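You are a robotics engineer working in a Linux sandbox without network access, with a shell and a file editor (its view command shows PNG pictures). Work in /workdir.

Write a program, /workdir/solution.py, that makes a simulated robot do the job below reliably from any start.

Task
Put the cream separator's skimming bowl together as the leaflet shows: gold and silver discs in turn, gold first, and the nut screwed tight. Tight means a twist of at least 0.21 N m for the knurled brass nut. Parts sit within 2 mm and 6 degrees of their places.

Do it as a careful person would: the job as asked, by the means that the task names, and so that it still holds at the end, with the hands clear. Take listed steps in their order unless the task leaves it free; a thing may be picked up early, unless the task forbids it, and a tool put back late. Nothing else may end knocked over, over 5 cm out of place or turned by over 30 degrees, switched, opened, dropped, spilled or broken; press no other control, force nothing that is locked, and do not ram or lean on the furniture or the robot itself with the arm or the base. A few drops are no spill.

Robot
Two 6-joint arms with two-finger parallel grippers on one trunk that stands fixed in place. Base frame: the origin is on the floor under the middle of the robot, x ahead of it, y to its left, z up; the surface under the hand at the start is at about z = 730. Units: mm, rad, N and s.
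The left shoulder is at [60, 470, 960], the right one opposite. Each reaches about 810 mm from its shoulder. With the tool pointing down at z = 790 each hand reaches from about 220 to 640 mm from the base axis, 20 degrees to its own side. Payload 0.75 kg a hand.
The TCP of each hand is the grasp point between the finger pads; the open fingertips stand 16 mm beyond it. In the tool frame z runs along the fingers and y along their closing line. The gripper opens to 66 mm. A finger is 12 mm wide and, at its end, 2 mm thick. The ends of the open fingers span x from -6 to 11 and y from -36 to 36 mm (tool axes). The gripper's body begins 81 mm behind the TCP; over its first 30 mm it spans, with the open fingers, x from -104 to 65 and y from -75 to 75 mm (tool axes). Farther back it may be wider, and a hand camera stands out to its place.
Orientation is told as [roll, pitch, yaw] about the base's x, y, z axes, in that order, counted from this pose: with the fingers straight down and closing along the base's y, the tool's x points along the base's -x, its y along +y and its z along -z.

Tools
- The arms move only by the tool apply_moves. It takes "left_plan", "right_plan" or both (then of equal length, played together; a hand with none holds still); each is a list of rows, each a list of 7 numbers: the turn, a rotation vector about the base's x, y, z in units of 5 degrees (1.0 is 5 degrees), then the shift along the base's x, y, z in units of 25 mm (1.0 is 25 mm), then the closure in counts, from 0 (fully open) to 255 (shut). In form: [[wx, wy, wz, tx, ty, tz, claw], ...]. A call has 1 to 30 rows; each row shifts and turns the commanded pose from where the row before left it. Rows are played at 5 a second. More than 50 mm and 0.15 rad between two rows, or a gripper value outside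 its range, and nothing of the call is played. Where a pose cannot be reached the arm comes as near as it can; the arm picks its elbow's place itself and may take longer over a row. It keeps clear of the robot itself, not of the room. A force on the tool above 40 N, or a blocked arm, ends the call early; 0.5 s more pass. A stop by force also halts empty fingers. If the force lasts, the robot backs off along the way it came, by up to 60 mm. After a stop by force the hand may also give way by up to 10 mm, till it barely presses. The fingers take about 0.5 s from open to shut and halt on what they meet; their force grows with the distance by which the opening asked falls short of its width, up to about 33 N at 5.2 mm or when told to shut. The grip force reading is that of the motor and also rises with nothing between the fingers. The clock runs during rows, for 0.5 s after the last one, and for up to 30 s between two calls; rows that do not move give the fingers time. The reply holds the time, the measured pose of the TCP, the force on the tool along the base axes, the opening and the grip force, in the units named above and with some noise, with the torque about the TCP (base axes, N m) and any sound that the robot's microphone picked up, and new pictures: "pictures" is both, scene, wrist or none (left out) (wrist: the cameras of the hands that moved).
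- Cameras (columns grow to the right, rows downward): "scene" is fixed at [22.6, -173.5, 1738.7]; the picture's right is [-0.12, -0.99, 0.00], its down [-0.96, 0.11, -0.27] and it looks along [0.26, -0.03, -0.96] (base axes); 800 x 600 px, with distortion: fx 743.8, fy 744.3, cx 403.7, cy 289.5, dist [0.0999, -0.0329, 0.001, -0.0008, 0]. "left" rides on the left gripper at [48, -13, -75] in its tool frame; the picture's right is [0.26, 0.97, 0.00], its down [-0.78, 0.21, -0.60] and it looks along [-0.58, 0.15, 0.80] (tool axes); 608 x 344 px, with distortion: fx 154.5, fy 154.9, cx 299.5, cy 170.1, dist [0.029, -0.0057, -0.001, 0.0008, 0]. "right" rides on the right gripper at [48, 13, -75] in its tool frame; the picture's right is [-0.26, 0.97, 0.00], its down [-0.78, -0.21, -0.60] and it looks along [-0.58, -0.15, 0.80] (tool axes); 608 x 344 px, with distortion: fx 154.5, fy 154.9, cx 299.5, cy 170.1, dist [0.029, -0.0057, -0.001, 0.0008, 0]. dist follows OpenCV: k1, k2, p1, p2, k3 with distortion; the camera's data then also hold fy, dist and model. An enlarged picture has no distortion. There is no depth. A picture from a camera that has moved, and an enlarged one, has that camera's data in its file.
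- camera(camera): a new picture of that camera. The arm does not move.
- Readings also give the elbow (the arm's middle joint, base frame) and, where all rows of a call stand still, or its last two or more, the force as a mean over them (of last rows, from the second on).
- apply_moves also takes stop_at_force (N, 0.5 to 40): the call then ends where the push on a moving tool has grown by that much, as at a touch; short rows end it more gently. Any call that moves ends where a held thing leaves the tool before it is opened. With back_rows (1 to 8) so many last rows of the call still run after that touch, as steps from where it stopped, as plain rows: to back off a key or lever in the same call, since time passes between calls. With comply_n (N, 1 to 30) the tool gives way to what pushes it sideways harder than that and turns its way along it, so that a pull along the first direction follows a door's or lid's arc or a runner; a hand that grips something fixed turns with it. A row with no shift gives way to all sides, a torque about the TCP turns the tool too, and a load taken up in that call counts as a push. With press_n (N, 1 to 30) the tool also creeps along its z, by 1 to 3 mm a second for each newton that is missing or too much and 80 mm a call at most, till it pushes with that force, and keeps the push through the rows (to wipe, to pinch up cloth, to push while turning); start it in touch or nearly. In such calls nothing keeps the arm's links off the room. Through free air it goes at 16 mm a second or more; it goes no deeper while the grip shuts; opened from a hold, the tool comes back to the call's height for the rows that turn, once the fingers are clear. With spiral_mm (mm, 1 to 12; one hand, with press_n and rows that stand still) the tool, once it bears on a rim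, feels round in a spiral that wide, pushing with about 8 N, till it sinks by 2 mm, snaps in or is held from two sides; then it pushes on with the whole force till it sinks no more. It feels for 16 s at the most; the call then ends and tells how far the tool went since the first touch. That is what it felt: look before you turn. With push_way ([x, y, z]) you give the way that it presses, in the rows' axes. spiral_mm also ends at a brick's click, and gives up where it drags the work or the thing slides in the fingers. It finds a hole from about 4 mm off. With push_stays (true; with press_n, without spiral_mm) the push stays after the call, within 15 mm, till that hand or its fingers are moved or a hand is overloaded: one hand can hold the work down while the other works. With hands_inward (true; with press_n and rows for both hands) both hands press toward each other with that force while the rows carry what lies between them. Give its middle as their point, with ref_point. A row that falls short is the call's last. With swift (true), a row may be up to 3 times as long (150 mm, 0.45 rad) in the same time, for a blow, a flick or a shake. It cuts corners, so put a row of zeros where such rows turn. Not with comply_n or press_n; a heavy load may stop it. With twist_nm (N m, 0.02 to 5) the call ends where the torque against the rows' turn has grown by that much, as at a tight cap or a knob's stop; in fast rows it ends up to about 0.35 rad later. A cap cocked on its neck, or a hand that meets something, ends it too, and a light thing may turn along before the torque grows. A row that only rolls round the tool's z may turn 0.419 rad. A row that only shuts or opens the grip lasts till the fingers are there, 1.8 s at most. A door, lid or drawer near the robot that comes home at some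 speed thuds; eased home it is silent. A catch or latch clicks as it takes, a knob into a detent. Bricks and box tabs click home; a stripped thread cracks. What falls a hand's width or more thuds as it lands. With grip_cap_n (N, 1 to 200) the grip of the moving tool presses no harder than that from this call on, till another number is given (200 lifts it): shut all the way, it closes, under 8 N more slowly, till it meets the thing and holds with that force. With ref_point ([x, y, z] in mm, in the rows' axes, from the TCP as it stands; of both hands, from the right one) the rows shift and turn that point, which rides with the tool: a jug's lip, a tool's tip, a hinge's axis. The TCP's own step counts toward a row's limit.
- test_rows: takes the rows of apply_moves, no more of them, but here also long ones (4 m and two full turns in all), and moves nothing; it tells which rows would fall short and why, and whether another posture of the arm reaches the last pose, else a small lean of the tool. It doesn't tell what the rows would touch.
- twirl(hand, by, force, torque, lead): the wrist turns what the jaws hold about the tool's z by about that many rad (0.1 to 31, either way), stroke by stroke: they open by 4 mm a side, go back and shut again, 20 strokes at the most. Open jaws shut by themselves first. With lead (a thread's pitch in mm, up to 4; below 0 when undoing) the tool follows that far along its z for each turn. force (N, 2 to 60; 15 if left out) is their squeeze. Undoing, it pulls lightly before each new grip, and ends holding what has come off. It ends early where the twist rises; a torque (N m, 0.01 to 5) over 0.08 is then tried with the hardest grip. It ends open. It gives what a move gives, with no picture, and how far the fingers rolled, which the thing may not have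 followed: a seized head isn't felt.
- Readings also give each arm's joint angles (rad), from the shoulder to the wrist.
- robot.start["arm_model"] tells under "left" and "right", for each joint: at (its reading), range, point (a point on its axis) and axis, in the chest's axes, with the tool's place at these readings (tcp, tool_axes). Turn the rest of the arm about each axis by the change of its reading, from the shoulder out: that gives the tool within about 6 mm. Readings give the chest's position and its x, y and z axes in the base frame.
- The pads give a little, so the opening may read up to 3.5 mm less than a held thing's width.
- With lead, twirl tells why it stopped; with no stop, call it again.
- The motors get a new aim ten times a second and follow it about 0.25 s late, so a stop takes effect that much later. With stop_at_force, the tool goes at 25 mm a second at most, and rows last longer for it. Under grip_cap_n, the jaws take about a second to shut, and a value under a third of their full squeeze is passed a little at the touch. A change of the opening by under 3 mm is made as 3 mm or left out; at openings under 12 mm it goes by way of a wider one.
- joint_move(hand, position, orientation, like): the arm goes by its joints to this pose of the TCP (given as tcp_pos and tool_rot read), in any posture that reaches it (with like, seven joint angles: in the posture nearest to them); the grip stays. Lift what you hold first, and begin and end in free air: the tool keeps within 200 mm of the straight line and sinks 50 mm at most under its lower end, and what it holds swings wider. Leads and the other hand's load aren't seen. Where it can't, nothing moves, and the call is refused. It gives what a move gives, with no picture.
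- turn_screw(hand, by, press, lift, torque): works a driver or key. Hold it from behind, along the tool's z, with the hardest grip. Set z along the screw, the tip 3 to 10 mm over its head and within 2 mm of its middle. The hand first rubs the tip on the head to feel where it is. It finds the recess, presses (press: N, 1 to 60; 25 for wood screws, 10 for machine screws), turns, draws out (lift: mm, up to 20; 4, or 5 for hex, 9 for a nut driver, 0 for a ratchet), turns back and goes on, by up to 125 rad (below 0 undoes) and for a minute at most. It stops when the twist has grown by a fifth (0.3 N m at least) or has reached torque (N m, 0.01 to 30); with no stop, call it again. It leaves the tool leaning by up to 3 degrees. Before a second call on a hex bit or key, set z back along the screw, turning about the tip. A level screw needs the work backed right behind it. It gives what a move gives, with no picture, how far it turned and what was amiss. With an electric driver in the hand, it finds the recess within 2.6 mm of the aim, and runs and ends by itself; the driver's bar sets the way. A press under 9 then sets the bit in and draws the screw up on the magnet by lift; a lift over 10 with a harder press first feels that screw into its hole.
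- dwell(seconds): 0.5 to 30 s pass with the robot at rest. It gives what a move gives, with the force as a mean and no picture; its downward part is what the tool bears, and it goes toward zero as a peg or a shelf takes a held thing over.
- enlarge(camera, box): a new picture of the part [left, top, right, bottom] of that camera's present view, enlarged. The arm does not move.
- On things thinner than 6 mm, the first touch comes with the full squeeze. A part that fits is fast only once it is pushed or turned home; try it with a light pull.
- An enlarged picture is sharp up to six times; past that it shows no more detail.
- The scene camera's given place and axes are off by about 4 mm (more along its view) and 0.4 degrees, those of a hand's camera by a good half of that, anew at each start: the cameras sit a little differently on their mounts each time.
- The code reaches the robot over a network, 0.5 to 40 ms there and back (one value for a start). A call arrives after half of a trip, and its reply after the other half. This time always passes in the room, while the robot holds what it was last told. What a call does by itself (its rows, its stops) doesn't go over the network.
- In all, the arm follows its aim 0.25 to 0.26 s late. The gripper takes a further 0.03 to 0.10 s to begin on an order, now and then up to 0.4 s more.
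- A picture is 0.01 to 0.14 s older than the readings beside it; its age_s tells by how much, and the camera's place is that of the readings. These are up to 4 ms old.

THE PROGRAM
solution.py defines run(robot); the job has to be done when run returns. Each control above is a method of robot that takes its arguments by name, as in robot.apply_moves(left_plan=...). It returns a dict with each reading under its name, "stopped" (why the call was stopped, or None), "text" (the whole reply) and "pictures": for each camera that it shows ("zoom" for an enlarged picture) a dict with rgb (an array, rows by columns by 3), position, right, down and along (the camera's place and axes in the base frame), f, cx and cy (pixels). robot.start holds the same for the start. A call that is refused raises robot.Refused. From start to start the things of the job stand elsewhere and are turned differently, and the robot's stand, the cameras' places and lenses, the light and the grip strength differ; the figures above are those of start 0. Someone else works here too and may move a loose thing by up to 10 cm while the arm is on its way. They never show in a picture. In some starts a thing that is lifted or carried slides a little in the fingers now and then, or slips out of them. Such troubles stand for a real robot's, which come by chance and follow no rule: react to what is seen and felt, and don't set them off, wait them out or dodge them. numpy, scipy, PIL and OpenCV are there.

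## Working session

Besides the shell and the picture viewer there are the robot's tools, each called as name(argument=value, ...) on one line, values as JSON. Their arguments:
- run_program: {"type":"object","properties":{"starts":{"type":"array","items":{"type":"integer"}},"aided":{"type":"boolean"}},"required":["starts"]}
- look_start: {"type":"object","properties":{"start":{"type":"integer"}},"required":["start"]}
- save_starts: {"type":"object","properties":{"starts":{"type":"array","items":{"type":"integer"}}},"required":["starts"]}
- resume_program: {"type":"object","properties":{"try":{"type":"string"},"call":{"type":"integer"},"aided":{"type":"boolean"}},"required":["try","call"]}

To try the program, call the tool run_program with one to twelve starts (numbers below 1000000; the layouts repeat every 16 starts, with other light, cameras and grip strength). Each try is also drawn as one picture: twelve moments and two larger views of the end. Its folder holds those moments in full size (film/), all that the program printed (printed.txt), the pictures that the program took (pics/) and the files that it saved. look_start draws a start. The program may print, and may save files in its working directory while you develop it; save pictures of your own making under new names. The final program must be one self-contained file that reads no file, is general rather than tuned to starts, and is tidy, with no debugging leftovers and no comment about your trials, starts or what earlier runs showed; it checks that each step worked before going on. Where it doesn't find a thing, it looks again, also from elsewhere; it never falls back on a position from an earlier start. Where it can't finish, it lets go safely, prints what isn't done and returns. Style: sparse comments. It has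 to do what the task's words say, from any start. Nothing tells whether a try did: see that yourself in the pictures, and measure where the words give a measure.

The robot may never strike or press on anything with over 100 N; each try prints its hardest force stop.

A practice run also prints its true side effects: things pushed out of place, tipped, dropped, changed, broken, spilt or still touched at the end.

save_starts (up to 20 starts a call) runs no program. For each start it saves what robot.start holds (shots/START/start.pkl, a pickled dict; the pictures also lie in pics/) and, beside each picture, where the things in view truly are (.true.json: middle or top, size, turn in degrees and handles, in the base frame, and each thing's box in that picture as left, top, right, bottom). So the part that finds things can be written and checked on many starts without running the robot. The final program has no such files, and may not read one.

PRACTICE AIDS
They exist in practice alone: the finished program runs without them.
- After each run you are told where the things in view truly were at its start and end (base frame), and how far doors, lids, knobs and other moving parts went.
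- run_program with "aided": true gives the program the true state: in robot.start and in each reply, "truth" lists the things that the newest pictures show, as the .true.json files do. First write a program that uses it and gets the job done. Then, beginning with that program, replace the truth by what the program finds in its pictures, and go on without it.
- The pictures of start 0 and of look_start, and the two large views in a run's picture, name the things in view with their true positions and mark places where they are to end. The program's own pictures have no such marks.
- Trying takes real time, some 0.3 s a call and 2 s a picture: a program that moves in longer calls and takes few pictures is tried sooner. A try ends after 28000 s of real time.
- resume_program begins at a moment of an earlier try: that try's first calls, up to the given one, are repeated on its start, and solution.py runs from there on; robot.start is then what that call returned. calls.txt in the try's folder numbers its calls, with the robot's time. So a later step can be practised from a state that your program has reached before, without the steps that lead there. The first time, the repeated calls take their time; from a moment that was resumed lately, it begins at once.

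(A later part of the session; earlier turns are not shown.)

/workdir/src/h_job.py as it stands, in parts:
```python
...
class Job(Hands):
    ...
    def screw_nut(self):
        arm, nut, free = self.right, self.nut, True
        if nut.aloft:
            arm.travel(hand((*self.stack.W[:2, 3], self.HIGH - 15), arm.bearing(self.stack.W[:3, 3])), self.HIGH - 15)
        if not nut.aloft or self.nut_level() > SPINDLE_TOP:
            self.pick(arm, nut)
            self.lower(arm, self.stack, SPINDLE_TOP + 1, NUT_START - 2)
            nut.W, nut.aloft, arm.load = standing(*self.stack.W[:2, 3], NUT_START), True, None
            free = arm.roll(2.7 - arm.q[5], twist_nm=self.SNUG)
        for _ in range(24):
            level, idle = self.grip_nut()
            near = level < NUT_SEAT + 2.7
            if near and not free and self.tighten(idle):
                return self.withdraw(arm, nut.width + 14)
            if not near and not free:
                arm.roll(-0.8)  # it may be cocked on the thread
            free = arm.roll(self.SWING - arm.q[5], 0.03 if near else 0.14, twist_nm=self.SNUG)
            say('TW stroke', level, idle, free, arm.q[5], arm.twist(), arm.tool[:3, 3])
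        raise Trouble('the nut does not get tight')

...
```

```bash
cd /workdir && grep -E "TW stroke|TEXT" runs/041*/log.txt | cut -c1-130 | sed 's/  */ /g; s/\[ /[/g; s/TW stroke//; s/TEXT apply_moves//' ; grep TIGHTEN runs/041*/log.txt | head -11 | awk '{printf "%s/%s/%s ", $4,$6,$8}'; echo; grep -h "GRIP hood\|GRIP foot" runs/030*/log.txt | awk '{printf "%s ", $NF}'
```

```text
 521 753  111.60 0.01 True 2.01 0.06 [-1.2 -0.3 132.3]
 532 774  110.28 -0.03 True 2.01 0.02 [0. -0.3 128.7]
 544 796  109.34 0.04 True 2.00 0.03 [-1.4 0.6 129. ]
 555 817  108.61 0.03 True 2.00 0.00 [-0.5 1. 126.3]
 563 836  107.78 -0.01 True 2.01 0.01 [-0.6 0.2 126.1]
 573 856  106.54 -0.01 True 2.01 0.01 [-0.2 -0.2 124.8]
 582 876  105.77 -0.06 True 2.02 0.03 [-0.5 0.9 124.1]
 595 918  104.29 0.02 True 2.01 0.02 [-0.9 0.4 123.2]
 609 957  ['stopped in row 12 (right hand): the torque grew by the amount asked; the commanded pose is now the 
 609 957  104.06 0.05 False 0.99 -0.03 [-1.5 0.4 122.9]
 641 1006  ['stopped in row 23 (right hand): the held thing left the tool; the commanded pose is now the measure
 641 1006  103.03 -0.02 False -0.99 0.01 [9.2 -5.3 128.8]
0.13/0.019/-2.002 0.23/0.035/-2.003 0.24/0.029/-1.982 0.28/0.040/-1.978 0.30/0.036/-1.960 0.29/0.040/-1.949 0.24/0.032/-1.925 0.26/0.034/-1.913 0.06/0.013/-1.876 0.10/0.013/-1.861 0.15/0.021/-1.855 
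33.30 33.30 33.10 30.40 29.90 29.80 30.60 33.30 32.70 33.20 33.00 32.20 32.30 24.50 25.00 31.80 32.50 33.30 
```

```bash
cd /workdir; wc -l src/*.py; cat dev/mk.sh; cat dev/x6.py; echo ------; cat dev/x10.py
```

```text
  108 src/a_geom.py
  119 src/b_shapes.py
  188 src/c_view.py
   63 src/d_kin.py
  236 src/e_arm.py
  238 src/f_bench.py
  281 src/g_job.py
  287 src/h_job.py
   15 src/i_run.py
 1535 total
#!/bin/sh
# mk.sh exp.py [RUN CALL]
cd /workdir; cat src/[a-z]_*.py dev/dbg.py $1 > solution.py
if [ -n "$2" ]; then python3 -c "
import zlib,base64,glob
print('SAVED=%r'%base64.b64encode(zlib.compress(open(sorted(glob.glob('runs/$2*/ck/$3.pkl'))[-1],'rb').read())))" >> solution.py; else echo "SAVED=None" >> solution.py; fi
python3 -m py_compile solution.py


_run=run
_persist=Job.persist
def persist(self,action):
    _persist(self,action); checkpoint(self)
Job.persist=persist
_steps=Job.steps
Job.steps=lambda self:_steps(self)[:STOP]
def run(robot):
    try: _run(Spy(robot))
    except Exception: traceback.print_exc(); say('TROUBLE crash')
    finish()
STOP=99
------


def measure(b,n=8,step=0.025):
    a=b.right; nut=b.nut
    def tr():
        t=truth('nut'); return '%s'%[v for k,v in t[0].items() if 'turn' in k or 'yaw' in k] if t else ''
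    a.travel(hand((*b.stack.W[:2,3],b.HIGH-15),a.bearing(b.stack.W[:3,3])),b.HIGH-15)
    level,idle=b.grip_nut(); q0=a.q[5]; out=[tr()]
    for k in range(n):
        if not a.roll(step,rest=3): break
        if D.truth: a.view_of(nut.group,nut.W)
        out.append('%.3f:%.2f%s'%(a.q[5]-q0,a.twist()-idle,tr())+('(%.0f)'%norm(a.tool[:2,3]) if norm(a.tool[:2,3])>3 else ''))
    say('MEASURE',*out); b.withdraw(a,44)
def run(robot):
    robot=Spy(robot)
    try:
        b=restore(); b.nut.squeeze=33
        b.screw_nut(); measure(b,16)
    except Exception: traceback.print_exc()
    finish()
```

```bash
cd /workdir; cat src/e_arm.py
```

```text
class Arm:
    """One arm with its camera. Poses are true ones in the holder's frame, as far as the calibration knows them."""
    PLAY = np.array([1.5, 9.0, 3.0, 0.5, 0.5, 0.5]) * 1e-3
    JITTER = np.array([0.05, 0.05, 0.05, 0.15, 0.15, 0.15]) * DEG
    EAGER = np.array([0.05, 1.0, 0.05, 1.0, 1.0, 0.0])
    OPEN = 66.0
    # The robot keeps these balls round its gripper (x, y, z, radius) off its stand, whose front and top are at STAND.
    GUARD = np.array([(x, side * y, z, r) for x, y, z, r in ((1, 37, -13, 13), (5, 15, -82, 45), (-42, 20, -110, 35)) for side in (1, -1)])
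    STAND = np.array([185.0, 830.0])

    def __init__(self, robot, side):
        self.robot, self.side, self.chain = robot, side, Chain(robot.start, side)
        self.state = np.r_[np.zeros(10), TABLE, 0]  # joint offsets, sag of shoulder and elbow, the holder's x, y, z, yaw
        self.doubt = np.diag(np.r_[np.array([0.1, 1.2, 1.2, 3.0, 2.5, 4.5, 0.06, 0.06]) * DEG, 40, 40, 2, 0.2] ** 2)
        self.claw, self.load, self.held, self.taken = 0.0, None, None, None
        self.mishaps = []  # poses at which the hand was stopped or gripped in vain
        self.read(robot.start)
        self.home, self.aim, self.bias, self.slack = self.q.copy(), self.q.copy(), np.zeros(6), np.zeros(6)
        self.lens = robot.start['pictures'][side]
        self.eye = self.mount = inv(self.chain.walk(self.q)[0]) @ camera_pose(self.lens)

    def ask(self, control, **arguments):
        try:
            return getattr(self.robot, control)(**arguments)
        except self.robot.Refused as refusal:
            raise Trouble('the robot refuses: %s' % refusal) from None

    def read(self, reply):
        turn = Rotation.from_euler('xyz', reply[self.side + '_tool_rot']).as_matrix() @ DOWN
        angles = np.array(reply[self.side + '_joint angles'])[self.chain.used]
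        self.q = self.chain.solve(pose(reply[self.side + '_tcp_pos'], turn), angles, False)[0]
        self.width, self.reply = reply[self.side + '_gripper_width'], reply
        self.update()

    def error(self, q):
        return self.state[:6] + np.r_[0, self.state[6:8] * self.chain.loads(q)[1:3], 0, 0, 0]

    def update(self):
        self.base = inv(standing(*self.state[8:]))
        self.angles = self.q + self.error(self.q)
        self.tool = self.base @ self.chain.walk(self.angles)[0]
        self.shoulder = apply(self.base, self.chain.shoulder)

    @property
    def camera(self):
        return self.tool @ self.eye

    def bearing(self, place):
        return heading(place - self.shoulder)

    def posture(self, goal):
        """Joint angles for a pose, or None unless it is comfortably within reach."""
        q, miss = self.chain.solve(inv(self.base) @ goal, self.home)
        spare = np.minimum(q - self.chain.range[:, 0], self.chain.range[:, 1] - q)
        balls = apply(self.chain.walk(q - self.error(q))[0], self.GUARD[:, :3])
        gap = (norm(np.maximum(balls[:, ::2] - self.STAND, 0)) - self.GUARD[:, 3]).min()
        return q if miss < 0.5 and spare.min() > 0.05 and q[4] > 0.2 and self.chain.stretch(q) < 0.985 and gap > 7 else None

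    # ---- moving

    def play(self, aims, rest=1, trust=1.0, **options):
        """Sends joint aims as rows. The joints follow with a dead band and a bias, which is learnt with this trust."""
        before, rows = self.chain.walk(self.aim)[0], []
        for aim in aims:
            T = self.chain.walk(aim)[0]
            turn, shift = rotvec(T[:3, :3] @ before[:3, :3].T), T[:3, 3] - before[:3, 3]
            count = int(max(norm(turn) / 0.145, norm(shift) / 48)) + 1
            rows += [[*(turn / count / (5 * DEG)), *(shift / count / 25), self.claw]] * count
            before = T
        rows += [[0, 0, 0, 0, 0, 0, self.claw]] * rest
        stopped = None
        while rows and not stopped:
            plan = {self.side + '_plan': np.array(rows[:30], float).tolist()}
            self.read(self.ask('apply_moves', **plan, **options))
            rows, stopped = rows[30:], self.reply['stopped']
        astray = not stopped and len(aims) and np.abs(aims[-1] - self.q).max() > 0.2
        if stopped or astray:
            self.aim, self.slack = self.q + self.bias, np.zeros(6)
        elif len(aims):
            for aim in aims:
                self.aim, self.slack = aim, np.clip(self.slack + aim - self.aim, -self.PLAY, self.PLAY)
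            self.bias = self.bias + trust * (self.aim - self.q - self.slack - self.bias)
        if self.load and self.claw == 255 and not self.load.fits(self.width):
            raise Trouble('the %s slips out of the fingers' % self.load.name)
        if stopped or astray:
            say('NOTE', 'astray', np.round(aims[-1] if len(aims) else self.aim, 2).tolist(), self.q.round(2).tolist(), fmt(self.tool))
            self.mishaps.append(self.tool)
            raise Stopped('the %s arm %s' % (self.side, 'is stopped (%s)' % stopped if stopped else 'does not follow'))

    def glide(self, *goals, pace=30.0, rest=1, leeway=3.0, **options):
        """Straight lines through these tool poses, at pace mm a row, and off them by the leeway at most."""
        start, angles, q, slack, aims = inv(self.base) @ self.tool, self.angles, self.q, self.slack, []
        for goal in goals:
            goal = inv(self.base) @ goal
            shift, turn = goal[:3, 3] - start[:3, 3], rotvec(goal[:3, :3] @ start[:3, :3].T)
            count = int(max(norm(shift) / pace, norm(turn) / 0.11)) + 1
            for k in np.arange(1, count + 1) / count:
                angles, miss = self.chain.solve(pose(start[:3, 3] + k * shift, rot(k * turn) @ start[:3, :3]), angles)
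                if miss > leeway:
                    raise Trouble('a pose is out of reach of the %s arm' % self.side)
                before, q = q, angles - self.error(angles)
                slack = np.where(np.abs(q - before) > 6e-4, np.sign(q - before) * self.PLAY, slack)
                aims.append(q + self.bias + slack)
            start = goal
        return self.play(aims, rest, **options)

    def travel(self, goal, height):
        """Up to this height if below it, across by the wrist's own way round, and down to the goal."""
        up, over = (shifted(T, max(0, height - T[2, 3]) * Z) for T in (self.tool, goal))
        end = self.chain.solve(inv(self.base) @ over, self.home)[0]
        halfway = self.base @ self.chain.walk((self.angles + end) / 2)[0]
        halfway[2, 3] = (up[2, 3] + over[2, 3]) / 2
        return self.glide(up, up, halfway, over, over, goal, rest=2, leeway=60)

    def steer(self, start, goal, point, gain=0.6, pace=3.0, trust=1.0):
        """Goes on from one aim to the next. A miss of the tool's point is made up mostly by the wrist, which has no play."""
        before, after = (self.chain.solve(inv(self.base) @ T, self.angles)[0] for T in (start, goal))
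        here = apply(self.tool, point)
        J = self.levers(pose(here))[:3, :6]
        fix = self.EAGER * (J.T @ np.linalg.solve(J * self.EAGER @ J.T + 500 * np.eye(3), apply(start, point) - here))
        change, count = after - before + gain * fix, int(norm(goal[:3, 3] - start[:3, 3]) / pace) + 1
        return self.play([self.aim + change * (k + 1) / count for k in range(count)], trust=trust)

    def settle(self, goal, point, within):
        """Steers on the spot until the tool's point is within this distance of its place."""
        for _ in range(4):
            if norm((apply(goal, point) - apply(self.tool, point)) * [1, 1, 0.7]) > within:
                self.steer(goal, goal, point, 0.9, trust=0)

    def roll(self, by, pace=0.14, rest=1, **options):
        """Turns the last joint alone, by pace rad a row. False if the move is stopped."""
        aims = np.linspace(self.aim, self.aim + np.r_[np.zeros(5), by], int(abs(by) / pace) + 2)[1:]
        try:
            self.play(aims, rest, 0, **options)
        except Stopped:
            return False
        return True

    def twist(self):
        """The torque with which the wrist turns about the tool's z, N m."""
        return -self.chain.walk(self.q)[0][:3, 2] @ self.reply[self.side + '_moment']

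    def open(self, width=OPEN, **options):
        self.claw = float(np.clip(255 * (1 - width / self.OPEN), 0, 255))
        return self.play([], 2, **options)

    # ---- seeing

    def view(self, points=None, margin=8.0):
        """An enlarged picture that takes in these points of the room, or else the whole view."""
        size = np.array(self.lens['rgb'].shape[1::-1])
        low, high = np.zeros(2), size
        if points is not None:
            P = apply(inv(self.camera), points)
            depth = np.maximum(P[:, 2:], 25)
            pixels = [self.lens['cx'], self.lens['cy']] + self.lens['f'] * P[:, :2] / depth
            pad = self.lens['f'] * margin / depth
            low = np.clip((pixels - pad).min(0), 0, size - 40)
            high = np.clip((pixels + pad).max(0), low + 40, size)
        picture = self.ask('enlarge', camera=self.side, box=[int(v) for v in (*low, *high)])['pictures']['zoom']
        return View(picture, self.camera, [(shape, inv(self.eye) @ T) for shape, T in jaws(FINGER, self.width)])

    def view_of(self, group, W, margin=8.0):
        return self.view(np.vstack([apply(W @ T, shape.points) for shape, T in group]), margin)

    def find(self, group, W, spread, tries=3, view=None, behind=()):
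        """Fits a group that should be near W, and that may be partly hidden by the load or other things."""
        view = view or self.view_of(group, W, 4 + 2 * max(spread[:3]))
        blinds = view.blinds
        hiding = list(behind) + ([(self.load.shape, self.tool @ self.held)] if self.load else [])
        view.blinds = blinds + [(shape, inv(self.camera) @ T) for shape, T in hiding]
        fit = view.locate(group, inv(self.camera) @ W, spread, tries)
        view.blinds = blinds
        fit.W, fit.view = self.camera @ fit.M, view
        return fit

    def aim_camera(self):
        """Finds the camera's place on the hand from the open fingers."""
        group = jaws(FINGERTIP, self.width)
        view = self.view_of(group, self.tool, 10)
        view.blinds = []
        fit = view.locate(group, inv(self.eye), [3, 3, 3, 0.004, 0.004, 0.004], tries=8)
        if fit.match > 0.7:
            self.eye = inv(fit.M)
        return fit.match > 0.7

    # ---- calibrating

    def adopt(self, W):
        """Makes the holder, seen at W, the origin."""
        T = inv(self.base) @ W
        self.state[[8, 9, 11]] = T[0, 3], T[1, 3], heading(T[:3, 0])
        self.update()

    def levers(self, W):
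        """How the seen pose of a thing at W moves with the state."""
        _, points, axes = self.chain.walk(self.angles)
        points, axes = apply(self.base, points), axes @ self.base[:3, :3].T
        H = np.zeros((6, 12))
        H[:, :6] = np.c_[np.cross(axes, W[:3, 3] - points), axes].T
        H[:, 6:8] = H[:, 1:3] * self.chain.loads(self.q)[1:3]
        H[:3, 8:11], H[:, 11] = -self.base[:3, :3], -np.r_[np.cross(Z, W[:3, 3]), Z]
        return H

    def spread(self, W=np.eye(4)):
        H = self.levers(W)
        return np.minimum(np.sqrt(np.diag(H @ self.doubt @ H.T)), [16, 16, 12, 0.06, 0.06, 0.1]) + [1.5, 1.5, 2, 0.015, 0.015, 0.015]

    def learn(self, fit, height=None):
        """Kalman update from a fit: of the holder, or of a thing that stands upright at a known height."""
        prior = self.state.copy()
        self.doubt[:6, :6] += np.diag(self.JITTER ** 2) * 0.05
        for _ in range(3):
            W = self.camera @ fit.M
            if height is None:
                error, floor = unstep(W), [0.2, 0.2, 0.5, 0.005, 0.005, 0.002]
            else:
                error, floor = np.r_[0, 0, W[2, 3] - height, swing(Z, W[:3, 2])], [1e3, 1e3, 0.7, 0.01, 0.01, 10]
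            H, turn = self.levers(W), np.kron(np.eye(2), W[:3, :3])
            noise = 4 * turn @ np.linalg.inv(fit.info + np.diag([1e-3] * 3 + [1] * 3)) @ turn.T
            noise += (H[:, :6] * self.JITTER ** 2) @ H[:, :6].T + np.diag(floor) ** 2
            surprise = H @ (self.state - prior) - error
            S = H @ self.doubt @ H.T
            noise *= max(1, surprise @ np.linalg.solve(S + noise, surprise) / 12) ** 2
            gain = self.doubt @ H.T @ np.linalg.inv(S + noise)
            self.state = prior + gain @ surprise
            self.update()
        self.doubt = self.doubt - gain @ (S + noise) @ gain.T
        fit.W = self.camera @ fit.M


def hand(place, yaw=0.0, tilt=0.0):
    """A tool pose. With yaw 0 the camera is on the robot's side; tilt swings the fingertips away from it."""
    return pose(place, rot(yaw * Z) @ rot(-tilt * Y) @ DOWN)
```

```bash
cd /workdir; cat src/h_job.py src/i_run.py
```

```text
# ---------------------------------------------------------------- the job

class Job(Hands):
    SNUG, TIGHT = 0.15, 0.31  # N m
    SWING = 2.0  # of the wrist to either side, rad

    def find_loose(self):
        self.park(self.left)
        self.calibrate_right()
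        self.scout(self.right, self.TILES, self.loose)
        self.park(self.right)

    def find_discs(self):
        discs = [disc for disc in self.discs if not disc.aloft]
        spots = [disc.last for disc in discs if disc.last is not None]
        for disc in discs:
            disc.last = None
        self.park(self.right)
        self.scout(self.left, self.BOARD, discs)
        self.park(self.left)
        missing = [disc for disc in discs if disc.W is None]
        if missing:
            self.scout(self.right, spots + self.TILES, missing)

    def seek(self, arm, part):
        if part.shape is not DISC:
            return super().seek(arm, part)
        part.aloft = False
        self.scout(arm, [part.last], [part])
        if part.W is None or norm(part.W[:2, 3] - part.last[:2]) > 15:
            part.lose(part.last)
            raise Trouble('the %s is not where it was' % part.name)
        part.last = None

    def read_spigot(self):
        """Shows the foot to the left camera from below, and turns its frame to the square spigot."""
        right, left, show = self.right, self.left, np.array([-50, 40, 225.0])
        yaw = self.carry(right, show[:2], [show[2]], TURNS)
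        bearing = left.bearing(show)
        T = hand((0, 0, 0), bearing, 38 * DEG)
        left.travel(shifted(T, show - rot(bearing * Z) @ (210, 0, 68) - T[:3, :3] @ left.eye[:3, 3]), self.HIGH)
        turns, scores = np.arange(0, 90) * DEG, 0
        for more in 0, 30, -30, 15, -15, 45, -45:
            T = standing(*show, yaw + more * DEG) @ inv(right.held)
            if right.posture(T) is None:
                continue
            right.glide(T, rest=2, leeway=20)
            W = right.tool @ right.held
            view = left.view(apply(W, np.vstack([circle(36, 0), circle(36, 30)])), 8)
            fit = left.find(self.foot.group, W, [4, 4, 4, 0.03, 0.03, 0.001], 6, view, [(SPIGOT, W)])
            if fit.match > 0.45:
                scores = scores + view.scan(SPIGOT, fit.M @ np.array([standing(0, 0, 0, turn) for turn in turns]), 2)
                best = turns[np.argmax(scores)]
                rival = scores[np.abs(wrap(turns - best, np.pi / 2)) > 9 * DEG].max()
                say('SPIGOT', best / DEG, scores.max(), rival)
                if more and scores.max() - rival > 0.4:
                    self.park(left)
                    right.held, self.foot.origin = (T @ standing(0, 0, 0, best) for T in (right.held, self.foot.origin))
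                    return
        raise Trouble('the spigot cannot be made out')

    # ---- the stack

    def seated(self, part, level):
        """Looks whether the part sits on the stack at this level, and if so counts it in. Else it notes where it hangs."""
        arm, stack = self.right, self.stack
        W, below = standing(*stack.W[:2, 3], level), stack.shapes()
        for turn in None, 45 * DEG, -45 * DEG:
            if turn or norm(arm.tool[:2, 3]) > 80:
                self.lookout(arm, level * Z, 190, arm.bearing(W[:3, 3]) + (turn or 0))
            view = arm.view(np.vstack([HOLDER.points, apply(W, part.shape.points), [(0, 0, SPINDLE_TOP + 15)]]), 3)
            base = arm.find(alone(HOLDER), np.eye(4), arm.spread(), 2, view, below + [(part.shape, W)])
            if base.match > 0.55:
                arm.learn(base)
            view.camera = arm.camera
            fit = arm.find(part.group, W, [1.2, 1.2, 2.5, 0.03, 0.03, 0.01], 4, view, below[:1])
            say('SEATED', part.name, level, fit.match, fmt(fit.W))
            near = norm(fit.W[:2, 3] - W[:2, 3]) < 3 and abs(fit.W[2, 3] - level - 1) < (2.2 if part.shape is DISC else 3.5)
            if near and fit.match > 0.55 and lean(fit.W) < 4 * DEG and colour_name(part, fit) == part.name:
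                break
        else:
            part.W, part.last = self.hanging(part, level, view), W[:3, 3]
            say('NOTE', 'not seated', part.name, fit.match, fmt(fit.W), part.W is not None and fmt(part.W))
            return False
        part.W, part.last, part.aloft = None, None, False
        if part is self.foot:
            stack = self.stack = Seat([], standing(*fit.W[:2, 3], 0), SPINDLE_TOP)
            part.W = shifted(stack.W, level * Z)
        stack.group = stack.group + [(part.shape, pose(level * Z))]
        return True

    def hanging(self, part, level, view):
        """The pose of a part that is caught askew or too high on the stack, or None."""
        arm, near = self.right, np.arange(-3, 4) * (3.0 if part is self.ring else 1.5)
        heights = np.arange(level, level + 16 if part in (self.foot, self.ring) else SPINDLE_TOP + 3, 2.0)
        spots = places(np.vstack([grid(near, near, z) for z in heights]) + self.stack.W[:3, 3])
        poses = (spots[:, None] @ np.array(tipped(part.mouth, part.mouth, 0, 0.104))).reshape(-1, 4, 4)
        W = poses[np.argmax(view.scan(part.shape, inv(view.camera) @ poses, 3))]
        fit = arm.find(part.group, W, [1.5, 1.5, 2, 0.05, 0.05, 0.01], 6, view, self.stack.shapes()[:1])
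        return fit.W if fit.match > 0.55 and colour_name(part, fit) == part.name else None

    def add(self, part, neck, level, gap=0.0):
        """Puts a part on the stack; the fingers let go of it this gap above its level."""
        arm = self.right
        if part.aloft and self.seated(part, level):
            return
        self.pick(arm, part)
        if part is self.foot:
            self.read_spigot()
        self.lower(arm, self.stack, neck, level + gap, TURNS[::6] if part is self.foot else TURNS)
        self.let_go(arm)
        if not self.seated(part, level):
            raise Trouble('the %s does not sit right' % part.name)

    # ---- the discs

    def effort(self, arm, W):
        """How far the hand has to tilt to hold a disc over the peg at W; infinite if that is too far."""
        for tilt in DISC_TILTS[:4 if arm is self.right else 6] if W is not None else []:
            T = hand((*W[:2, 3], PEG_SEAT + 12), arm.bearing(W[:3, 3]), tilt)
            if arm.posture(T) is not None and arm.posture(shifted(T, 70 * Z)) is not None:
                return tilt
        return np.inf

    def both_efforts(self, thing):
        return self.effort(self.left, thing.W) + self.effort(self.right, thing.W)

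    def pass_on(self, disc):
        """The left hand moves a disc to a free peg that both hands reach. False if there is none."""
        arm = self.left
        for _ in range(2):
            peg = min(self.pegs, key=self.both_efforts, default=None)
            if peg is None or self.both_efforts(peg) == np.inf:
                return False
            tilt = max(self.effort(arm, peg.W), self.effort(arm, disc.W))
            arm.travel(hand((*peg.W[:2, 3], PEG_SEAT + 82), arm.bearing(peg.W[:3, 3]), tilt), self.HIGH - 15)
            if self.sight(arm, peg, 5):
                break
            say('NOTE', 'peg not seen')
            self.scout(arm, self.BOARD, self.pegs)
        else:
            return False
        self.pick(arm, disc, tilt)
        floor = peg.W[2, 3]
        self.lower(arm, Seat(peg.group, peg.W, floor + PEG_TOP), floor + PEG_TOP, floor + PEG_SEAT - 0.5)
        self.let_go(arm)
        self.pegs.remove(peg)
        self.note_peg(disc.origin)
        disc.W = shifted(peg.W, PEG_SEAT * Z)
        return True

    def note_peg(self, W):
        """Keeps the peg in mind that a disc at W has left."""
        if W is not None and abs(W[2, 3] - PEG_SEAT) < 8 and all(norm((peg.W - W)[:2, 3]) > 20 for peg in self.pegs if peg.W is not None):
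            self.pegs.append(Part('peg', PEG))
            self.pegs[-1].W = standing(*W[:2, 3], 0)

    def next_disc(self, name):
        """A disc of this kind within the right hand's reach, best one that frees a peg for both hands."""
        if any(disc.last is not None for disc in self.discs):
            self.find_discs()
        for attempt in range(3):
            far = [disc for disc in self.discs if self.effort(self.right, disc.W) == np.inf]
            near = [disc for disc in self.discs if disc.name == name and disc not in far]
            if near:
                return min(near, key=self.both_efforts)
            far = [disc for disc in far if self.effort(self.left, disc.W) < np.inf]
            if attempt or all(disc.name != name for disc in far):
                self.find_discs()
                far = [disc for disc in self.discs if self.effort(self.right, disc.W) == np.inf > self.effort(self.left, disc.W)]
            self.park(self.right)
            for disc in sorted(far, key=lambda disc: disc.name != name):
                if not self.pass_on(disc):
                    break
            self.park(self.left)
        raise Trouble('no %s is within reach' % name)

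    def add_disc(self, name, level):
        disc = next((disc for disc in self.discs if disc.aloft), None) or self.next_disc(name)
        self.add(disc, TUBE_TOP, level, 4)
        self.note_peg(disc.origin)
        self.discs.remove(disc)

    # ---- the nut

    def nut_level(self):
        """How high the nut stands on the spindle; infinite if it is not seen there."""
        arm, place = self.right, self.stack.W[:2, 3]
        poses = np.array([standing(*place, z) for z in np.arange(NUT_SEAT - 3, SPINDLE_TOP + 4, 0.5)])
        view = arm.view(np.vstack([apply(W, NUT.points) for W in poses[[0, -1]]]), 4)
        W = poses[np.argmax(view.scan(NUT, inv(view.camera) @ poses))]
        fit = arm.find(self.nut.group, W, [0.8, 0.8, 1.5, 0.02, 0.02, 0.01], 4, view)
        say('TW level', fit.match, fmt(fit.W))
        if fit.match > 0.42 and norm(fit.W[:2, 3] - place) < 3:
            self.nut.W = standing(*fit.W[:3, 3])
            return fit.W[2, 3]
        self.nut.lose(self.stack.W[:3, 3])
        return np.inf

    def grip_nut(self):
        """Opens, winds the wrist back and grips the nut anew. Gives its level and the wrist's idle torque."""
        arm, nut = self.right, self.nut

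        def centre(within):
            goal = hand(apply(nut.W, nut.grip), heading(-arm.tool[:3, 0])) @ pose(-nut.pinch)
            if norm(goal[:3, 3] - arm.tool[:3, 3]) > 15:
                arm.glide(goal, pace=5)
            arm.settle(goal, nut.pinch, within)

        arm.open(nut.width + 14)
        arm.roll(-self.SWING - 0.1 - arm.q[5])
        centre(3)
        level = self.nut_level()
        if level > SPINDLE_TOP:
            raise Trouble('the nut is not on its thread')
        centre(0.8)
        arm.roll(0.1, rest=2)
        idle = arm.twist()
        arm.open(0, grip_cap_n=nut.squeeze)
        if not nut.fits(arm.width):
            raise Trouble('the fingers miss the nut')
        return level, idle

    def tighten(self, idle):
        """Turns on in small steps until the nut withstands the tight twist. False if it keeps turning."""
        arm, borne = self.right, [0.0]
        while len(borne) < 25 and arm.roll(0.015, rest=3):
            borne.append(arm.twist() - idle)
            say('TIGHTEN %.2f lag %.3f q %.3f' % (borne[-1], arm.aim[5] - arm.q[5], arm.q[5]), arm.tool[:3, 3])
            if min(borne[-2:]) > self.TIGHT:
                return True
        return False

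    def screw_nut(self):
        arm, nut, free = self.right, self.nut, True
        if nut.aloft:
            arm.travel(hand((*self.stack.W[:2, 3], self.HIGH - 15), arm.bearing(self.stack.W[:3, 3])), self.HIGH - 15)
        if not nut.aloft or self.nut_level() > SPINDLE_TOP:
            self.pick(arm, nut)
            self.lower(arm, self.stack, SPINDLE_TOP + 1, NUT_START - 2)
            nut.W, nut.aloft, arm.load = standing(*self.stack.W[:2, 3], NUT_START), True, None
            free = arm.roll(2.7 - arm.q[5], twist_nm=self.SNUG)
        for _ in range(24):
            level, idle = self.grip_nut()
            near = level < NUT_SEAT + 2.7
            if near and not free and self.tighten(idle):
                return self.withdraw(arm, nut.width + 14)
            if not near and not free:
                arm.roll(-0.8)  # it may be cocked on the thread
            free = arm.roll(self.SWING - arm.q[5], 0.03 if near else 0.14, twist_nm=self.SNUG)
            say('TW stroke', level, idle, free, arm.q[5], arm.twist(), arm.tool[:3, 3])
        raise Trouble('the nut does not get tight')

    # ---- the whole

    def persist(self, action):
        """Tries an action several times, with the hands freed in between."""
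        for tries_left in range(5, -1, -1):
            try:
                return action()
            except Trouble as trouble:
                say('NOTE', type(trouble).__name__, trouble, *[fmt(a.tool @ a.held) for a in (self.left, self.right) if a.load])
                if not tries_left:
                    raise
                self.clear_away(self.left)
                with contextlib.suppress(Trouble):
                    self.free_hand(self.right)

    def clear_away(self, arm):
        for action in self.free_hand, self.park:
            with contextlib.suppress(Trouble):
                action(arm)

    def steps(self):
        """The leaflet's steps in their order: (name, action)."""
        steps = [('finding the parts', self.find_loose), ('finding the holder from the left', self.calibrate_left),
                 ('finding the discs', self.find_discs), ('foot', lambda: self.add(self.foot, HOLDER_TOP, FOOT_SEAT)),
                 ('ring', lambda: self.add(self.ring, BOSS_TOP, RING_SEAT, 10)),
                 ('feed tube', lambda: self.add(self.tube, SPINDLE_TOP, BOSS_TOP))]
        for k, name in enumerate(DISCS):
            level = BOSS_TOP + (k + 1) * DISC_PITCH
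            steps.append(('%s %d' % (name, k // 2 + 1), lambda name=name, level=level: self.add_disc(name, level)))
        return steps + [('top cone', lambda: self.add(self.cone, TUBE_TOP, BOSS_TOP + 10 * DISC_PITCH)),
                        ('hood', lambda: self.add(self.hood, SPINDLE_TOP, HOOD_SEAT)),
                        ('nut', self.screw_nut)]


def run(robot):
    job = Job(robot)
    steps = job.steps()
    try:
        while steps:
            say('STEP', steps[0][0])
            job.persist(steps[0][1])
            steps.pop(0)
        print('The bowl is assembled and the nut is tight.')
    except Trouble as trouble:
        print('Stopped because %s. Not done: %s.' % (trouble, ', '.join(name for name, _ in steps)))
    job.clear_away(job.right)
    job.clear_away(job.left)
```

```bash
cd /workdir; cat src/g_job.py; cat dev/dbg.py
```

```text
# ---------------------------------------------------------------- handling

class Seat:
    """Something upright that parts are put on."""

    def __init__(self, group, W, top):
        self.group, self.W, self.top = group, W, top

    def shapes(self):
        return [(shape, self.W @ T) for shape, T in self.group if shape is not HOLDER]

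    def look(self, arm):
        fit = arm.find(self.group, self.W, [1.5, 1.5, 1.0, 0.005, 0.005, 0.005], 3)
        if fit.match > 0.45 and fit.count > 40:
            self.W = shifted(self.W, (fit.W[:3, 3] - self.W[:3, 3]) * [1, 1, 0])


class Hands(Bench):
    """Taking parts up and putting them down."""
    TILES = [(100, -60), (-110, -60), (-110, -310), (100, -310), (0, -190), (0, -420), (200, -330), (-190, -190), (-60, 70)]
    BOARD = [(-40, 200), (-40, 110), (-40, 290), (-120, 200), (40, 200), (-40, 380)]
    CARRY, HEADROOM = 80.0, 35.0

    def __init__(self, robot):
        super().__init__(robot)
        self.stack = Seat(alone(HOLDER), np.eye(4), HOLDER_TOP)

    def rise(self, arm):
        arm.glide(shifted(arm.tool, max(0, self.HIGH - 15 - arm.tool[2, 3]) * Z), leeway=60)

    def seek(self, arm, part):
        """Looks for a part round where it last was, then all over the bench."""
        self.scout(arm, ([] if part.last is None else [part.last]) + self.TILES, [part])
        if part.W is None:
            raise Trouble('the %s was not found' % part.name)

    def sight(self, arm, part, spread):
        """Looks at a resting part from where the hand is. It keeps its heading, and is level unless it clearly leans."""
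        tip = 0.03 if lean(part.W) > 4 * DEG else 0.015
        spread = [spread, spread, spread if part is self.ring else min(spread, 2.5), tip, tip, 0.01]
        fit = arm.find(part.group, part.W, spread, 4, behind=self.stack.shapes()[:1] if part.aloft else ())
        if fit.match < 0.5 or colour_name(part, fit) != part.name:
            return None
        turn = rot(swing(part.W[:3, 2], fit.W[:3, 2] if lean(fit.W) > 4 * DEG else Z)) @ part.W[:3, :3]
        part.W = pose(apply(fit.W, part.grip * Z) - turn @ (part.grip * Z), turn)
        return fit

    # ---- taking up

    def plan_grasp(self, arm, part, yaws, least):
        """Chooses how to take the part; turns its frame to suit and gives the tool's pose in it and the way back."""
        options, back = [], pose((0, 0, part.grip[2] - part.height - 25))
        for yaw, (cost, G) in itertools.product(yaws, part.holds(least)):
            W = part.W @ standing(0, 0, 0, yaw)
            T = W @ G
            cost += 0.6 * wrap(heading(-T[:3, 0]) - arm.bearing(T[:3, 3])) ** 2 + 8 * abs(T[2, 1])
            options.append((cost, [T, T @ back, shifted(T, 70 * Z)], W, G))
        skip = [part] + ([self.foot] if norm(part.W[:2, 3]) < 20 else [])
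        _, _, part.W, G = self.choose(arm, options, 16 if part is self.ring else arm.OPEN, skip)
        return G, back

    def overhangs(self, view):
        """The ring's turns at which it is free of its rest where the fingers take it."""
        W, yaws = self.ring.W, np.arange(0, np.pi, 3 * DEG)
        if not 6 < W[2, 3] < 18:
            return TURNS
        near = np.arange(-3, 3.1, 1.5)
        poses = places(grid(near, near, 0))[:, None] @ np.array([standing(0, 0, 0, yaw) for yaw in yaws])
        scores = view.scan(RING_REST, inv(view.camera) @ W @ poses.reshape(-1, 4, 4))
        return yaws[np.argmax(scores) % len(yaws)] + np.array([0, -12, 12, 180, 168, 192]) * DEG

    def reach_for(self, arm, part, least):
        """Brings the open fingers round the part, looking on the way. False if it is not where it was."""
        G, back = self.plan_grasp(arm, part, TURNS, least)
        T, height = part.W @ G, max(self.HIGH - 25, (part.W @ G @ back)[2, 3])
        high = T @ pose((0, 0, (height - T[2, 3]) / T[2, 2]))
        arm.claw = 0.0
        arm.travel(high if arm.posture(high) is not None else shifted(T @ back, (height - (T @ back)[2, 3]) * Z), self.HIGH - 15)
        fit = self.sight(arm, part, 6)
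        if not fit:
            return False
        G, back = self.plan_grasp(arm, part, self.overhangs(fit.view) if part is self.ring else TURNS, least)
        if part is self.ring:
            arm.claw = 255 * (1 - 16 / arm.OPEN)
        arm.travel(part.W @ G @ back, 0)
        if not self.sight(arm, part, 2.5):
            return False
        near, nearer = G @ pose(-11 * Z), G @ pose(-4 * Z)
        arm.glide(part.W @ G @ back @ pose(8 * Z), part.W @ near, pace=12, rest=2)
        if not self.sight(arm, part, 1.2):
            return False
        arm.steer(part.W @ near, part.W @ nearer, part.pinch, 1)
        arm.steer(part.W @ nearer, part.W @ G, part.pinch)
        arm.settle(part.W @ G, part.pinch, 1.8)
        say('AT', part.name, apply(inv(arm.tool), apply(part.W @ G, part.pinch)) - part.pinch)
        return True

    def feel_load(self, arm):
        """Measures how the load sits in the fingers. True if it has slid or swung."""
        part = arm.load
        pinch, spread = pose(part.pinch), [1.5, 1.0, 1.5, 0.07 if part is self.ring else 0.025, 0.05, 0.015]
        sits, back = inv(pinch) @ arm.held, inv(arm.eye) @ pinch
        view = arm.view_of(part.group, arm.tool @ arm.held, 10)
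        fit = view.locate([(part.shape, sits)], back, spread, 4)
        if fit.match < 0.7:
            slides = places(grid(np.arange(-6, 7, 1.5), np.arange(-4, part.height - part.grip[2] + 3, 1.5), 0)[:, [0, 2, 1]])
            rolls = np.arange(-30, 31, 3) if part is self.ring else np.arange(-8, 9, 4)
            swings = np.array([pose(turn=rot(turn)) for turn in grid(rolls, np.arange(-45, 46, 2.5), 0) * DEG])
            poses = back @ (swings[:, None] @ slides).reshape(-1, 4, 4)
            for k in np.argsort(-view.scan(part.shape, poses @ sits))[:12:4]:
                other = view.locate([(part.shape, sits)], poses[k], spread, 2)
                fit = other if other.match > fit.match + 0.08 else fit
        if fit.match < 0.4:
            raise Trouble('the %s cannot be made out in the fingers' % part.name)
        change, arm.held = inv(back) @ fit.M, arm.eye @ fit.M @ sits
        tool = inv(arm.held)
        if part is self.ring and -tool[:2, 2] @ unit(apply(tool, part.pinch)[:2]) < 0.11:
            raise Trouble('the ring has swung so that a finger would meet the spindle')
        return norm(change[:3, 3]) > 4 or lean(change) > 4 * DEG

    def pick(self, arm, part, least=0.0):
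        for _ in range(4):
            if part.W is None:
                self.seek(arm, part)
            if not self.reach_for(arm, part, least):
                self.rise(arm)
                part.lose(part.W[:3, 3])
                continue
            arm.open(0, grip_cap_n=part.squeeze)
            say('GRIP', part.name, arm.width, arm.reply[arm.side + '_gripper_force'])
            if part.fits(arm.width):
                held, start = inv(arm.tool) @ part.W, arm.tool
                aside = min(apply(held, part.grip * [(1, 1, 1), (1, -1, 1)])[:, 1], key=abs)
                arm.load, arm.held = part, shifted(held, -aside * Y)
                if norm(part.W[:2, 3]) > 20:
                    part.origin, arm.taken = part.W, start
                part.W, part.last, part.aloft = None, None, False
                arm.glide(shifted(start, 4 * Z), pace=2, trust=0)
                arm.steer(shifted(start, 4 * Z), shifted(start, 30 * Z), part.pinch, 1, 7)
                self.feel_load(arm)
                say('HELD', fmt(arm.held), arm.tool[:3, 3] - start[:3, 3])
                return
            say('NOTE', 'empty grip', part.name, arm.width)
            arm.mishaps.append(arm.tool)
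            self.withdraw(arm, part.width + 12)
        raise Trouble('the %s could not be picked up' % part.name)

    # ---- putting down

    def plan_drop(self, arm, place, heights, yaws):
        """The heading in which the load goes best over this place."""
        options = []
        for yaw in yaws:
            poses = [standing(*place, z, yaw) @ inv(arm.held) for z in heights]
            options.append((0.6 * wrap(heading(-poses[0][:3, 0]) - arm.bearing(poses[0][:3, 3])) ** 2, poses, yaw))
        return self.choose(arm, options, arm.load.width + 8, [self.foot])[2]

    def carry(self, arm, place, heights, yaws):
        """Brings the load upright over the place, to the first of these heights, and gives its heading."""
        for _ in range(3):
            yaw = self.plan_drop(arm, place, heights, yaws)
            goal = standing(*place, heights[0], yaw) @ inv(arm.held)
            arm.travel(goal, goal[2, 3])
            if not self.feel_load(arm):
                return yaw
            say('NOTE', 'moved in the fingers', fmt(arm.held))
        raise Trouble('the %s keeps sliding in the fingers' % arm.load.name)

    def sink(self, arm, at, heights, slack, gain=0.7, pace=5):
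        """Steers the load down through these heights. False as soon as it is held up by more than the slack."""
        mouth = apply(arm.held, arm.load.mouth * Z)
        for high, low in zip(heights, heights[1:]):
            arm.steer(at(high), at(low), mouth, gain, pace, trust=0)
            if (arm.tool @ arm.held)[2, 3] > low + slack:
                return False
        return True

    def lower(self, arm, seat, neck, end, yaws=TURNS):
        """Threads the load onto a seat whose tight part begins at the height neck, and lowers it to the height end."""
        part, place = arm.load, seat.W[:2, 3]
        entry = neck - part.mouth
        clear, inside = max(seat.top + 12, entry + 28), max(end, entry - 6)
        way = max(seat.top + self.HEADROOM, self.CARRY), end
        drop = clear - 15 - max(entry, end)
        stops = max(entry, end) + 3 + drop * np.linspace(1, 0, max(3, int(drop / 13)) + 1) ** 1.3

        def at(z):
            return standing(*place, z, yaw) @ inv(arm.held)

        yaw = self.carry(arm, place, way, yaws)
        for attempt in range(8):
            arm.glide(at(clear), pace=7)
            if self.feel_load(arm):
                say('NOTE', 'moved in the fingers', fmt(arm.held))
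                yaw = self.carry(arm, place, way, yaws)
                continue
            seat.look(arm)
            place = seat.W[:2, 3] + min(attempt // 2, 2) * 0.6 * np.array([np.cos(2.4 * attempt), np.sin(2.4 * attempt)])
            arm.glide(at(clear), at(stops[0]), pace=4)
            free = self.sink(arm, at, stops[:2], 7, 1) and self.sink(arm, at, stops[1:], 7)
            say('HOVER', part.name, fmt(arm.tool @ arm.held), place, free)
            if free and self.sink(arm, at, [stops[-1], inside], 3.5 if end > entry else min(3.5, entry - inside - 1.2), 0.6, 2):
                break
            say('NOTE', 'held up', part.name, (arm.tool @ arm.held)[2, 3] - inside, fmt(arm.tool @ arm.held), arm.reply[arm.side + '_contact_force'])
        else:
            arm.glide(at(clear), pace=7)
            raise Trouble('the %s does not go on' % part.name)
        say('INSIDE', (arm.tool @ arm.held)[2, 3] - inside, part.name, fmt(arm.tool @ arm.held), arm.reply[arm.side + '_contact_force'])
        self.sink(arm, at, np.linspace(inside, end, int(np.ceil((inside - end) / 24)) + 1), 8, 0.5)
        say('END', (arm.tool @ arm.held)[2, 3] - end, part.name, fmt(arm.tool @ arm.held), arm.reply[arm.side + '_contact_force'])

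    def withdraw(self, arm, width):
        """Opens the fingers to this width, draws them out, and opens them fully once they are clear."""
        arm.open(min(arm.OPEN, width))
        if arm.tool[2, 3] < self.HIGH - 20:
            arm.glide(arm.tool @ pose(-20 * Z), pace=7, rest=0, leeway=20, trust=0)
            self.rise(arm)
        if arm.claw:
            arm.open()

    def shed_ring(self, arm):
        """The rubber ring may cling to the inner finger. It is then twisted off against the boss, or pressed off on its rest."""
        ring, start = self.ring, arm.tool
        inward = np.sign(arm.held[1, 3]) * 4.5 * Y
        grip, held = apply(start, ring.pinch), shifted(arm.held, inward)
        along = np.cross(Z, unit(grip - ring.W[:3, 3]))
        arm.open(ring.width + 9)
        for twist in np.array([13, -13, 18, -18, 0]) * DEG:
            fit = arm.find(ring.group, arm.tool @ held, [1, 1, 1.5, 0.05, 0.05, 0.01], 4)
            say('CLING', fit.match, fmt(fit.W), fmt(arm.tool @ held))
            if fit.match < 0.45 or colour_name(ring, fit) is None or ring.aloft and fit.W[2, 3] < RING_SEAT + 6:
                return
            if not twist:
                raise Trouble('the ring clings to a finger')
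            say('NOTE', 'the ring clings')
            if ring.aloft:
                turns = np.eye(3), rot(-8 * DEG * along), rot(twist * Z) @ rot(-8 * DEG * along)
                way = [pose(grip, turn) @ pose(-grip) @ start @ pose(-inward) for turn in turns]
            else:
                way = [start @ pose(6 * Z)]
            for before, after in zip([start] + way, way + [start]):
                arm.steer(before, after, ring.pinch, 0.6, 1.5, trust=0)
                say('  way', fmt(arm.tool @ held), arm.reply[arm.side + '_contact_force'])

    def let_go(self, arm):
        part, arm.load = arm.load, None
        part.W = arm.tool @ arm.held
        part.aloft = norm(part.W[:2, 3]) < 20
        if part is self.ring:
            self.shed_ring(arm)
        self.withdraw(arm, part.width + (9 if part is self.ring else 12))

    def put_back(self, arm):
        """Sets the load down where it came from, upright if the hand can hold it so there."""
        W = arm.load.origin
        goal = pose(W[:3, 3], rot(swing(W[:3, 2], Z)) @ W[:3, :3]) @ inv(arm.held)
        if arm.posture(goal) is None or arm.posture(shifted(goal, 35 * Z)) is None:
            goal = shifted(arm.taken, W[:3, 3] - (arm.taken @ arm.held)[:3, 3])

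        def at(z):
            return shifted(goal, (z - W[2, 3]) * Z)

        heights = W[2, 3] + np.array([35, 24, 15, 8, 3, -2])
        arm.travel(at(heights[0]), 0 if norm((arm.tool - goal)[:2, 3]) < 30 else at(self.stack.top + self.HEADROOM + 20)[2, 3])
        arm.settle(at(heights[0]), arm.load.pinch, 2)
        self.sink(arm, at, heights, 5)
        self.let_go(arm)

    def free_hand(self, arm):
        """After a mishap: empties the hand and lifts it clear."""
        for _ in range(2):
            if arm.load and arm.load.fits(arm.width):
                with contextlib.suppress(Trouble):
                    return self.put_back(arm)
        if arm.load:
            part, arm.load, place = arm.load, None, (arm.tool @ arm.held)[:3, 3]
            part.lose(place)
            part.aloft = norm(place[:2]) < 40
        self.withdraw(arm, max(arm.width + 9, 13))


# ================= DEV ONLY =================
import pickle, os, time, traceback, io, base64, zlib
np.set_printoptions(precision=1,suppress=True,linewidth=200)
class D: log=open('log.txt','w'); n=0; views=[]; robot=None; calls=0; t=0; quiet=0; truth=None; keep=[]; tag=''
def say(*a):
    print('%4d %4.0f'%(D.calls,D.t),*['%.2f'%x if isinstance(x,float) else x for x in a],file=D.log,flush=True)
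def fmt(W): return '%s lean %s yaw %.0f'%(W[:3,3],swing(Z,W[:3,2]*np.sign(W[2,2]))[:2]/DEG,heading(W[:3,0])/DEG)
def snap(view,group,M,text):
    im=np.ascontiguousarray(view.rgb[...,::-1].astype('u1'))
    if group:
        p,_=view.outline(group,M)
        for u in view.project(apply(M,p)): cv2.circle(im,tuple(np.int32(u*16)),11,(255,0,255),-1,cv2.LINE_AA,4)
    D.n+=1; cv2.putText(im,'%d c%d %s'%(D.n,D.calls,text),(4,14),0,0.5,(0,255,255),1,cv2.LINE_AA)
    os.makedirs('v',exist_ok=True); cv2.imwrite('v/%04d.jpg'%D.n,im,[1,88]); return D.n
def nameof(group): return '+'.join(dict.fromkeys(k for s,_ in group for k,v in globals().items() if v is s))
_locate=View.locate
def locate(self,group,M,spread,tries=3):
    f=_locate(self,group,M,spread,tries)
    if not D.quiet:
        n=snap(self,group,f.M,'%s %.2f'%(nameof(group),f.match))
        say('  v%d'%n,nameof(group)[-14:],'m %.2f n %d'%(f.match,f.count),fmt(self.camera@f.M),'d',(self.camera@f.M)[:3,3]-(self.camera@M)[:3,3])
    return f
View.locate=locate
_sightings=Bench.sightings
def sightings(self,view,*a,**k):
    D.quiet+=1
    try: return _sightings(self,view,*a,**k)
    finally: D.quiet-=1
Bench.sightings=sightings
_view=Arm.view
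def view(self,*a,**k):
    v=_view(self,*a,**k); v.call=D.calls
    D.views.append(dict(call=D.calls,side=self.side,f=v.f,centre=v.centre,camera=v.camera,eye=self.eye,width=self.width,q=self.q,held=self.held,state=self.state.copy(),tag=D.tag))
    return v
Arm.view=view
class Spy:
    def __init__(s,r): s.r=r; s.start=r.start; s.Refused=r.Refused; D.robot=s; D.truth=r.start.get('truth'); D.t=r.start.get('t',0); D.all={}; s.note(r.start)
    def note(s,out):
        for t in out.get('truth') or []:
            D.all[t['name']+(str([round(v/40) for v in t['centre'][:2]]) if 'disc' in t['name'] else '')]=t
        if out.get('truth'): D.truth=out['truth']
    def __getattr__(s,n):
        def f(**k):
            out=getattr(s.r,n)(**k)
            if n!='test_rows': D.calls+=1
            D.t=out.get('t',D.t)
            if out.get('stopped'): say('  STOP',n,out['stopped'])
            extra=[l for l in out['text'].split('\n') if not l.startswith(('t:','left_','right_','chest','left joints','right joints','stops so far'))]
            if n not in('enlarge','camera') and extra: say('  TEXT',n,extra)
            s.note(out)
            return out
        return f
def truth(name): return [t for k,t in D.all.items() if name in k]
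def finish():
    pickle.dump((D.views,getattr(D,'all',None),D.keep),open('views.pkl','wb'))
class Pk(pickle.Pickler):
    def persistent_id(s,o):
        if isinstance(o,Spy): return 'robot'
        if isinstance(o,Shape) or isinstance(o,type) and o.__module__==Shape.__module__: return next(k for k,v in globals().items() if v is o)
        if isinstance(o,View): return 'none'
        if isinstance(o,np.ndarray) and o.ndim==3 and o.size>1e5: return 'rgb'
class Up(pickle.Unpickler):
    def persistent_load(s,k): return {'robot':D.robot,'none':None,'rgb':np.zeros((344,608,3),'u1')}[k] if k in('robot','none','rgb') else globals()[k]
def checkpoint(job,name=''):
    os.makedirs('ck',exist_ok=True)
    with open('ck/%d.pkl'%D.calls,'wb') as f: Pk(f).dump((job,D.calls))
    say('CHECKPOINT',name)
def restore():
    job,D.calls=Up(io.BytesIO(zlib.decompress(base64.b64decode(SAVED)))).load(); return job
```

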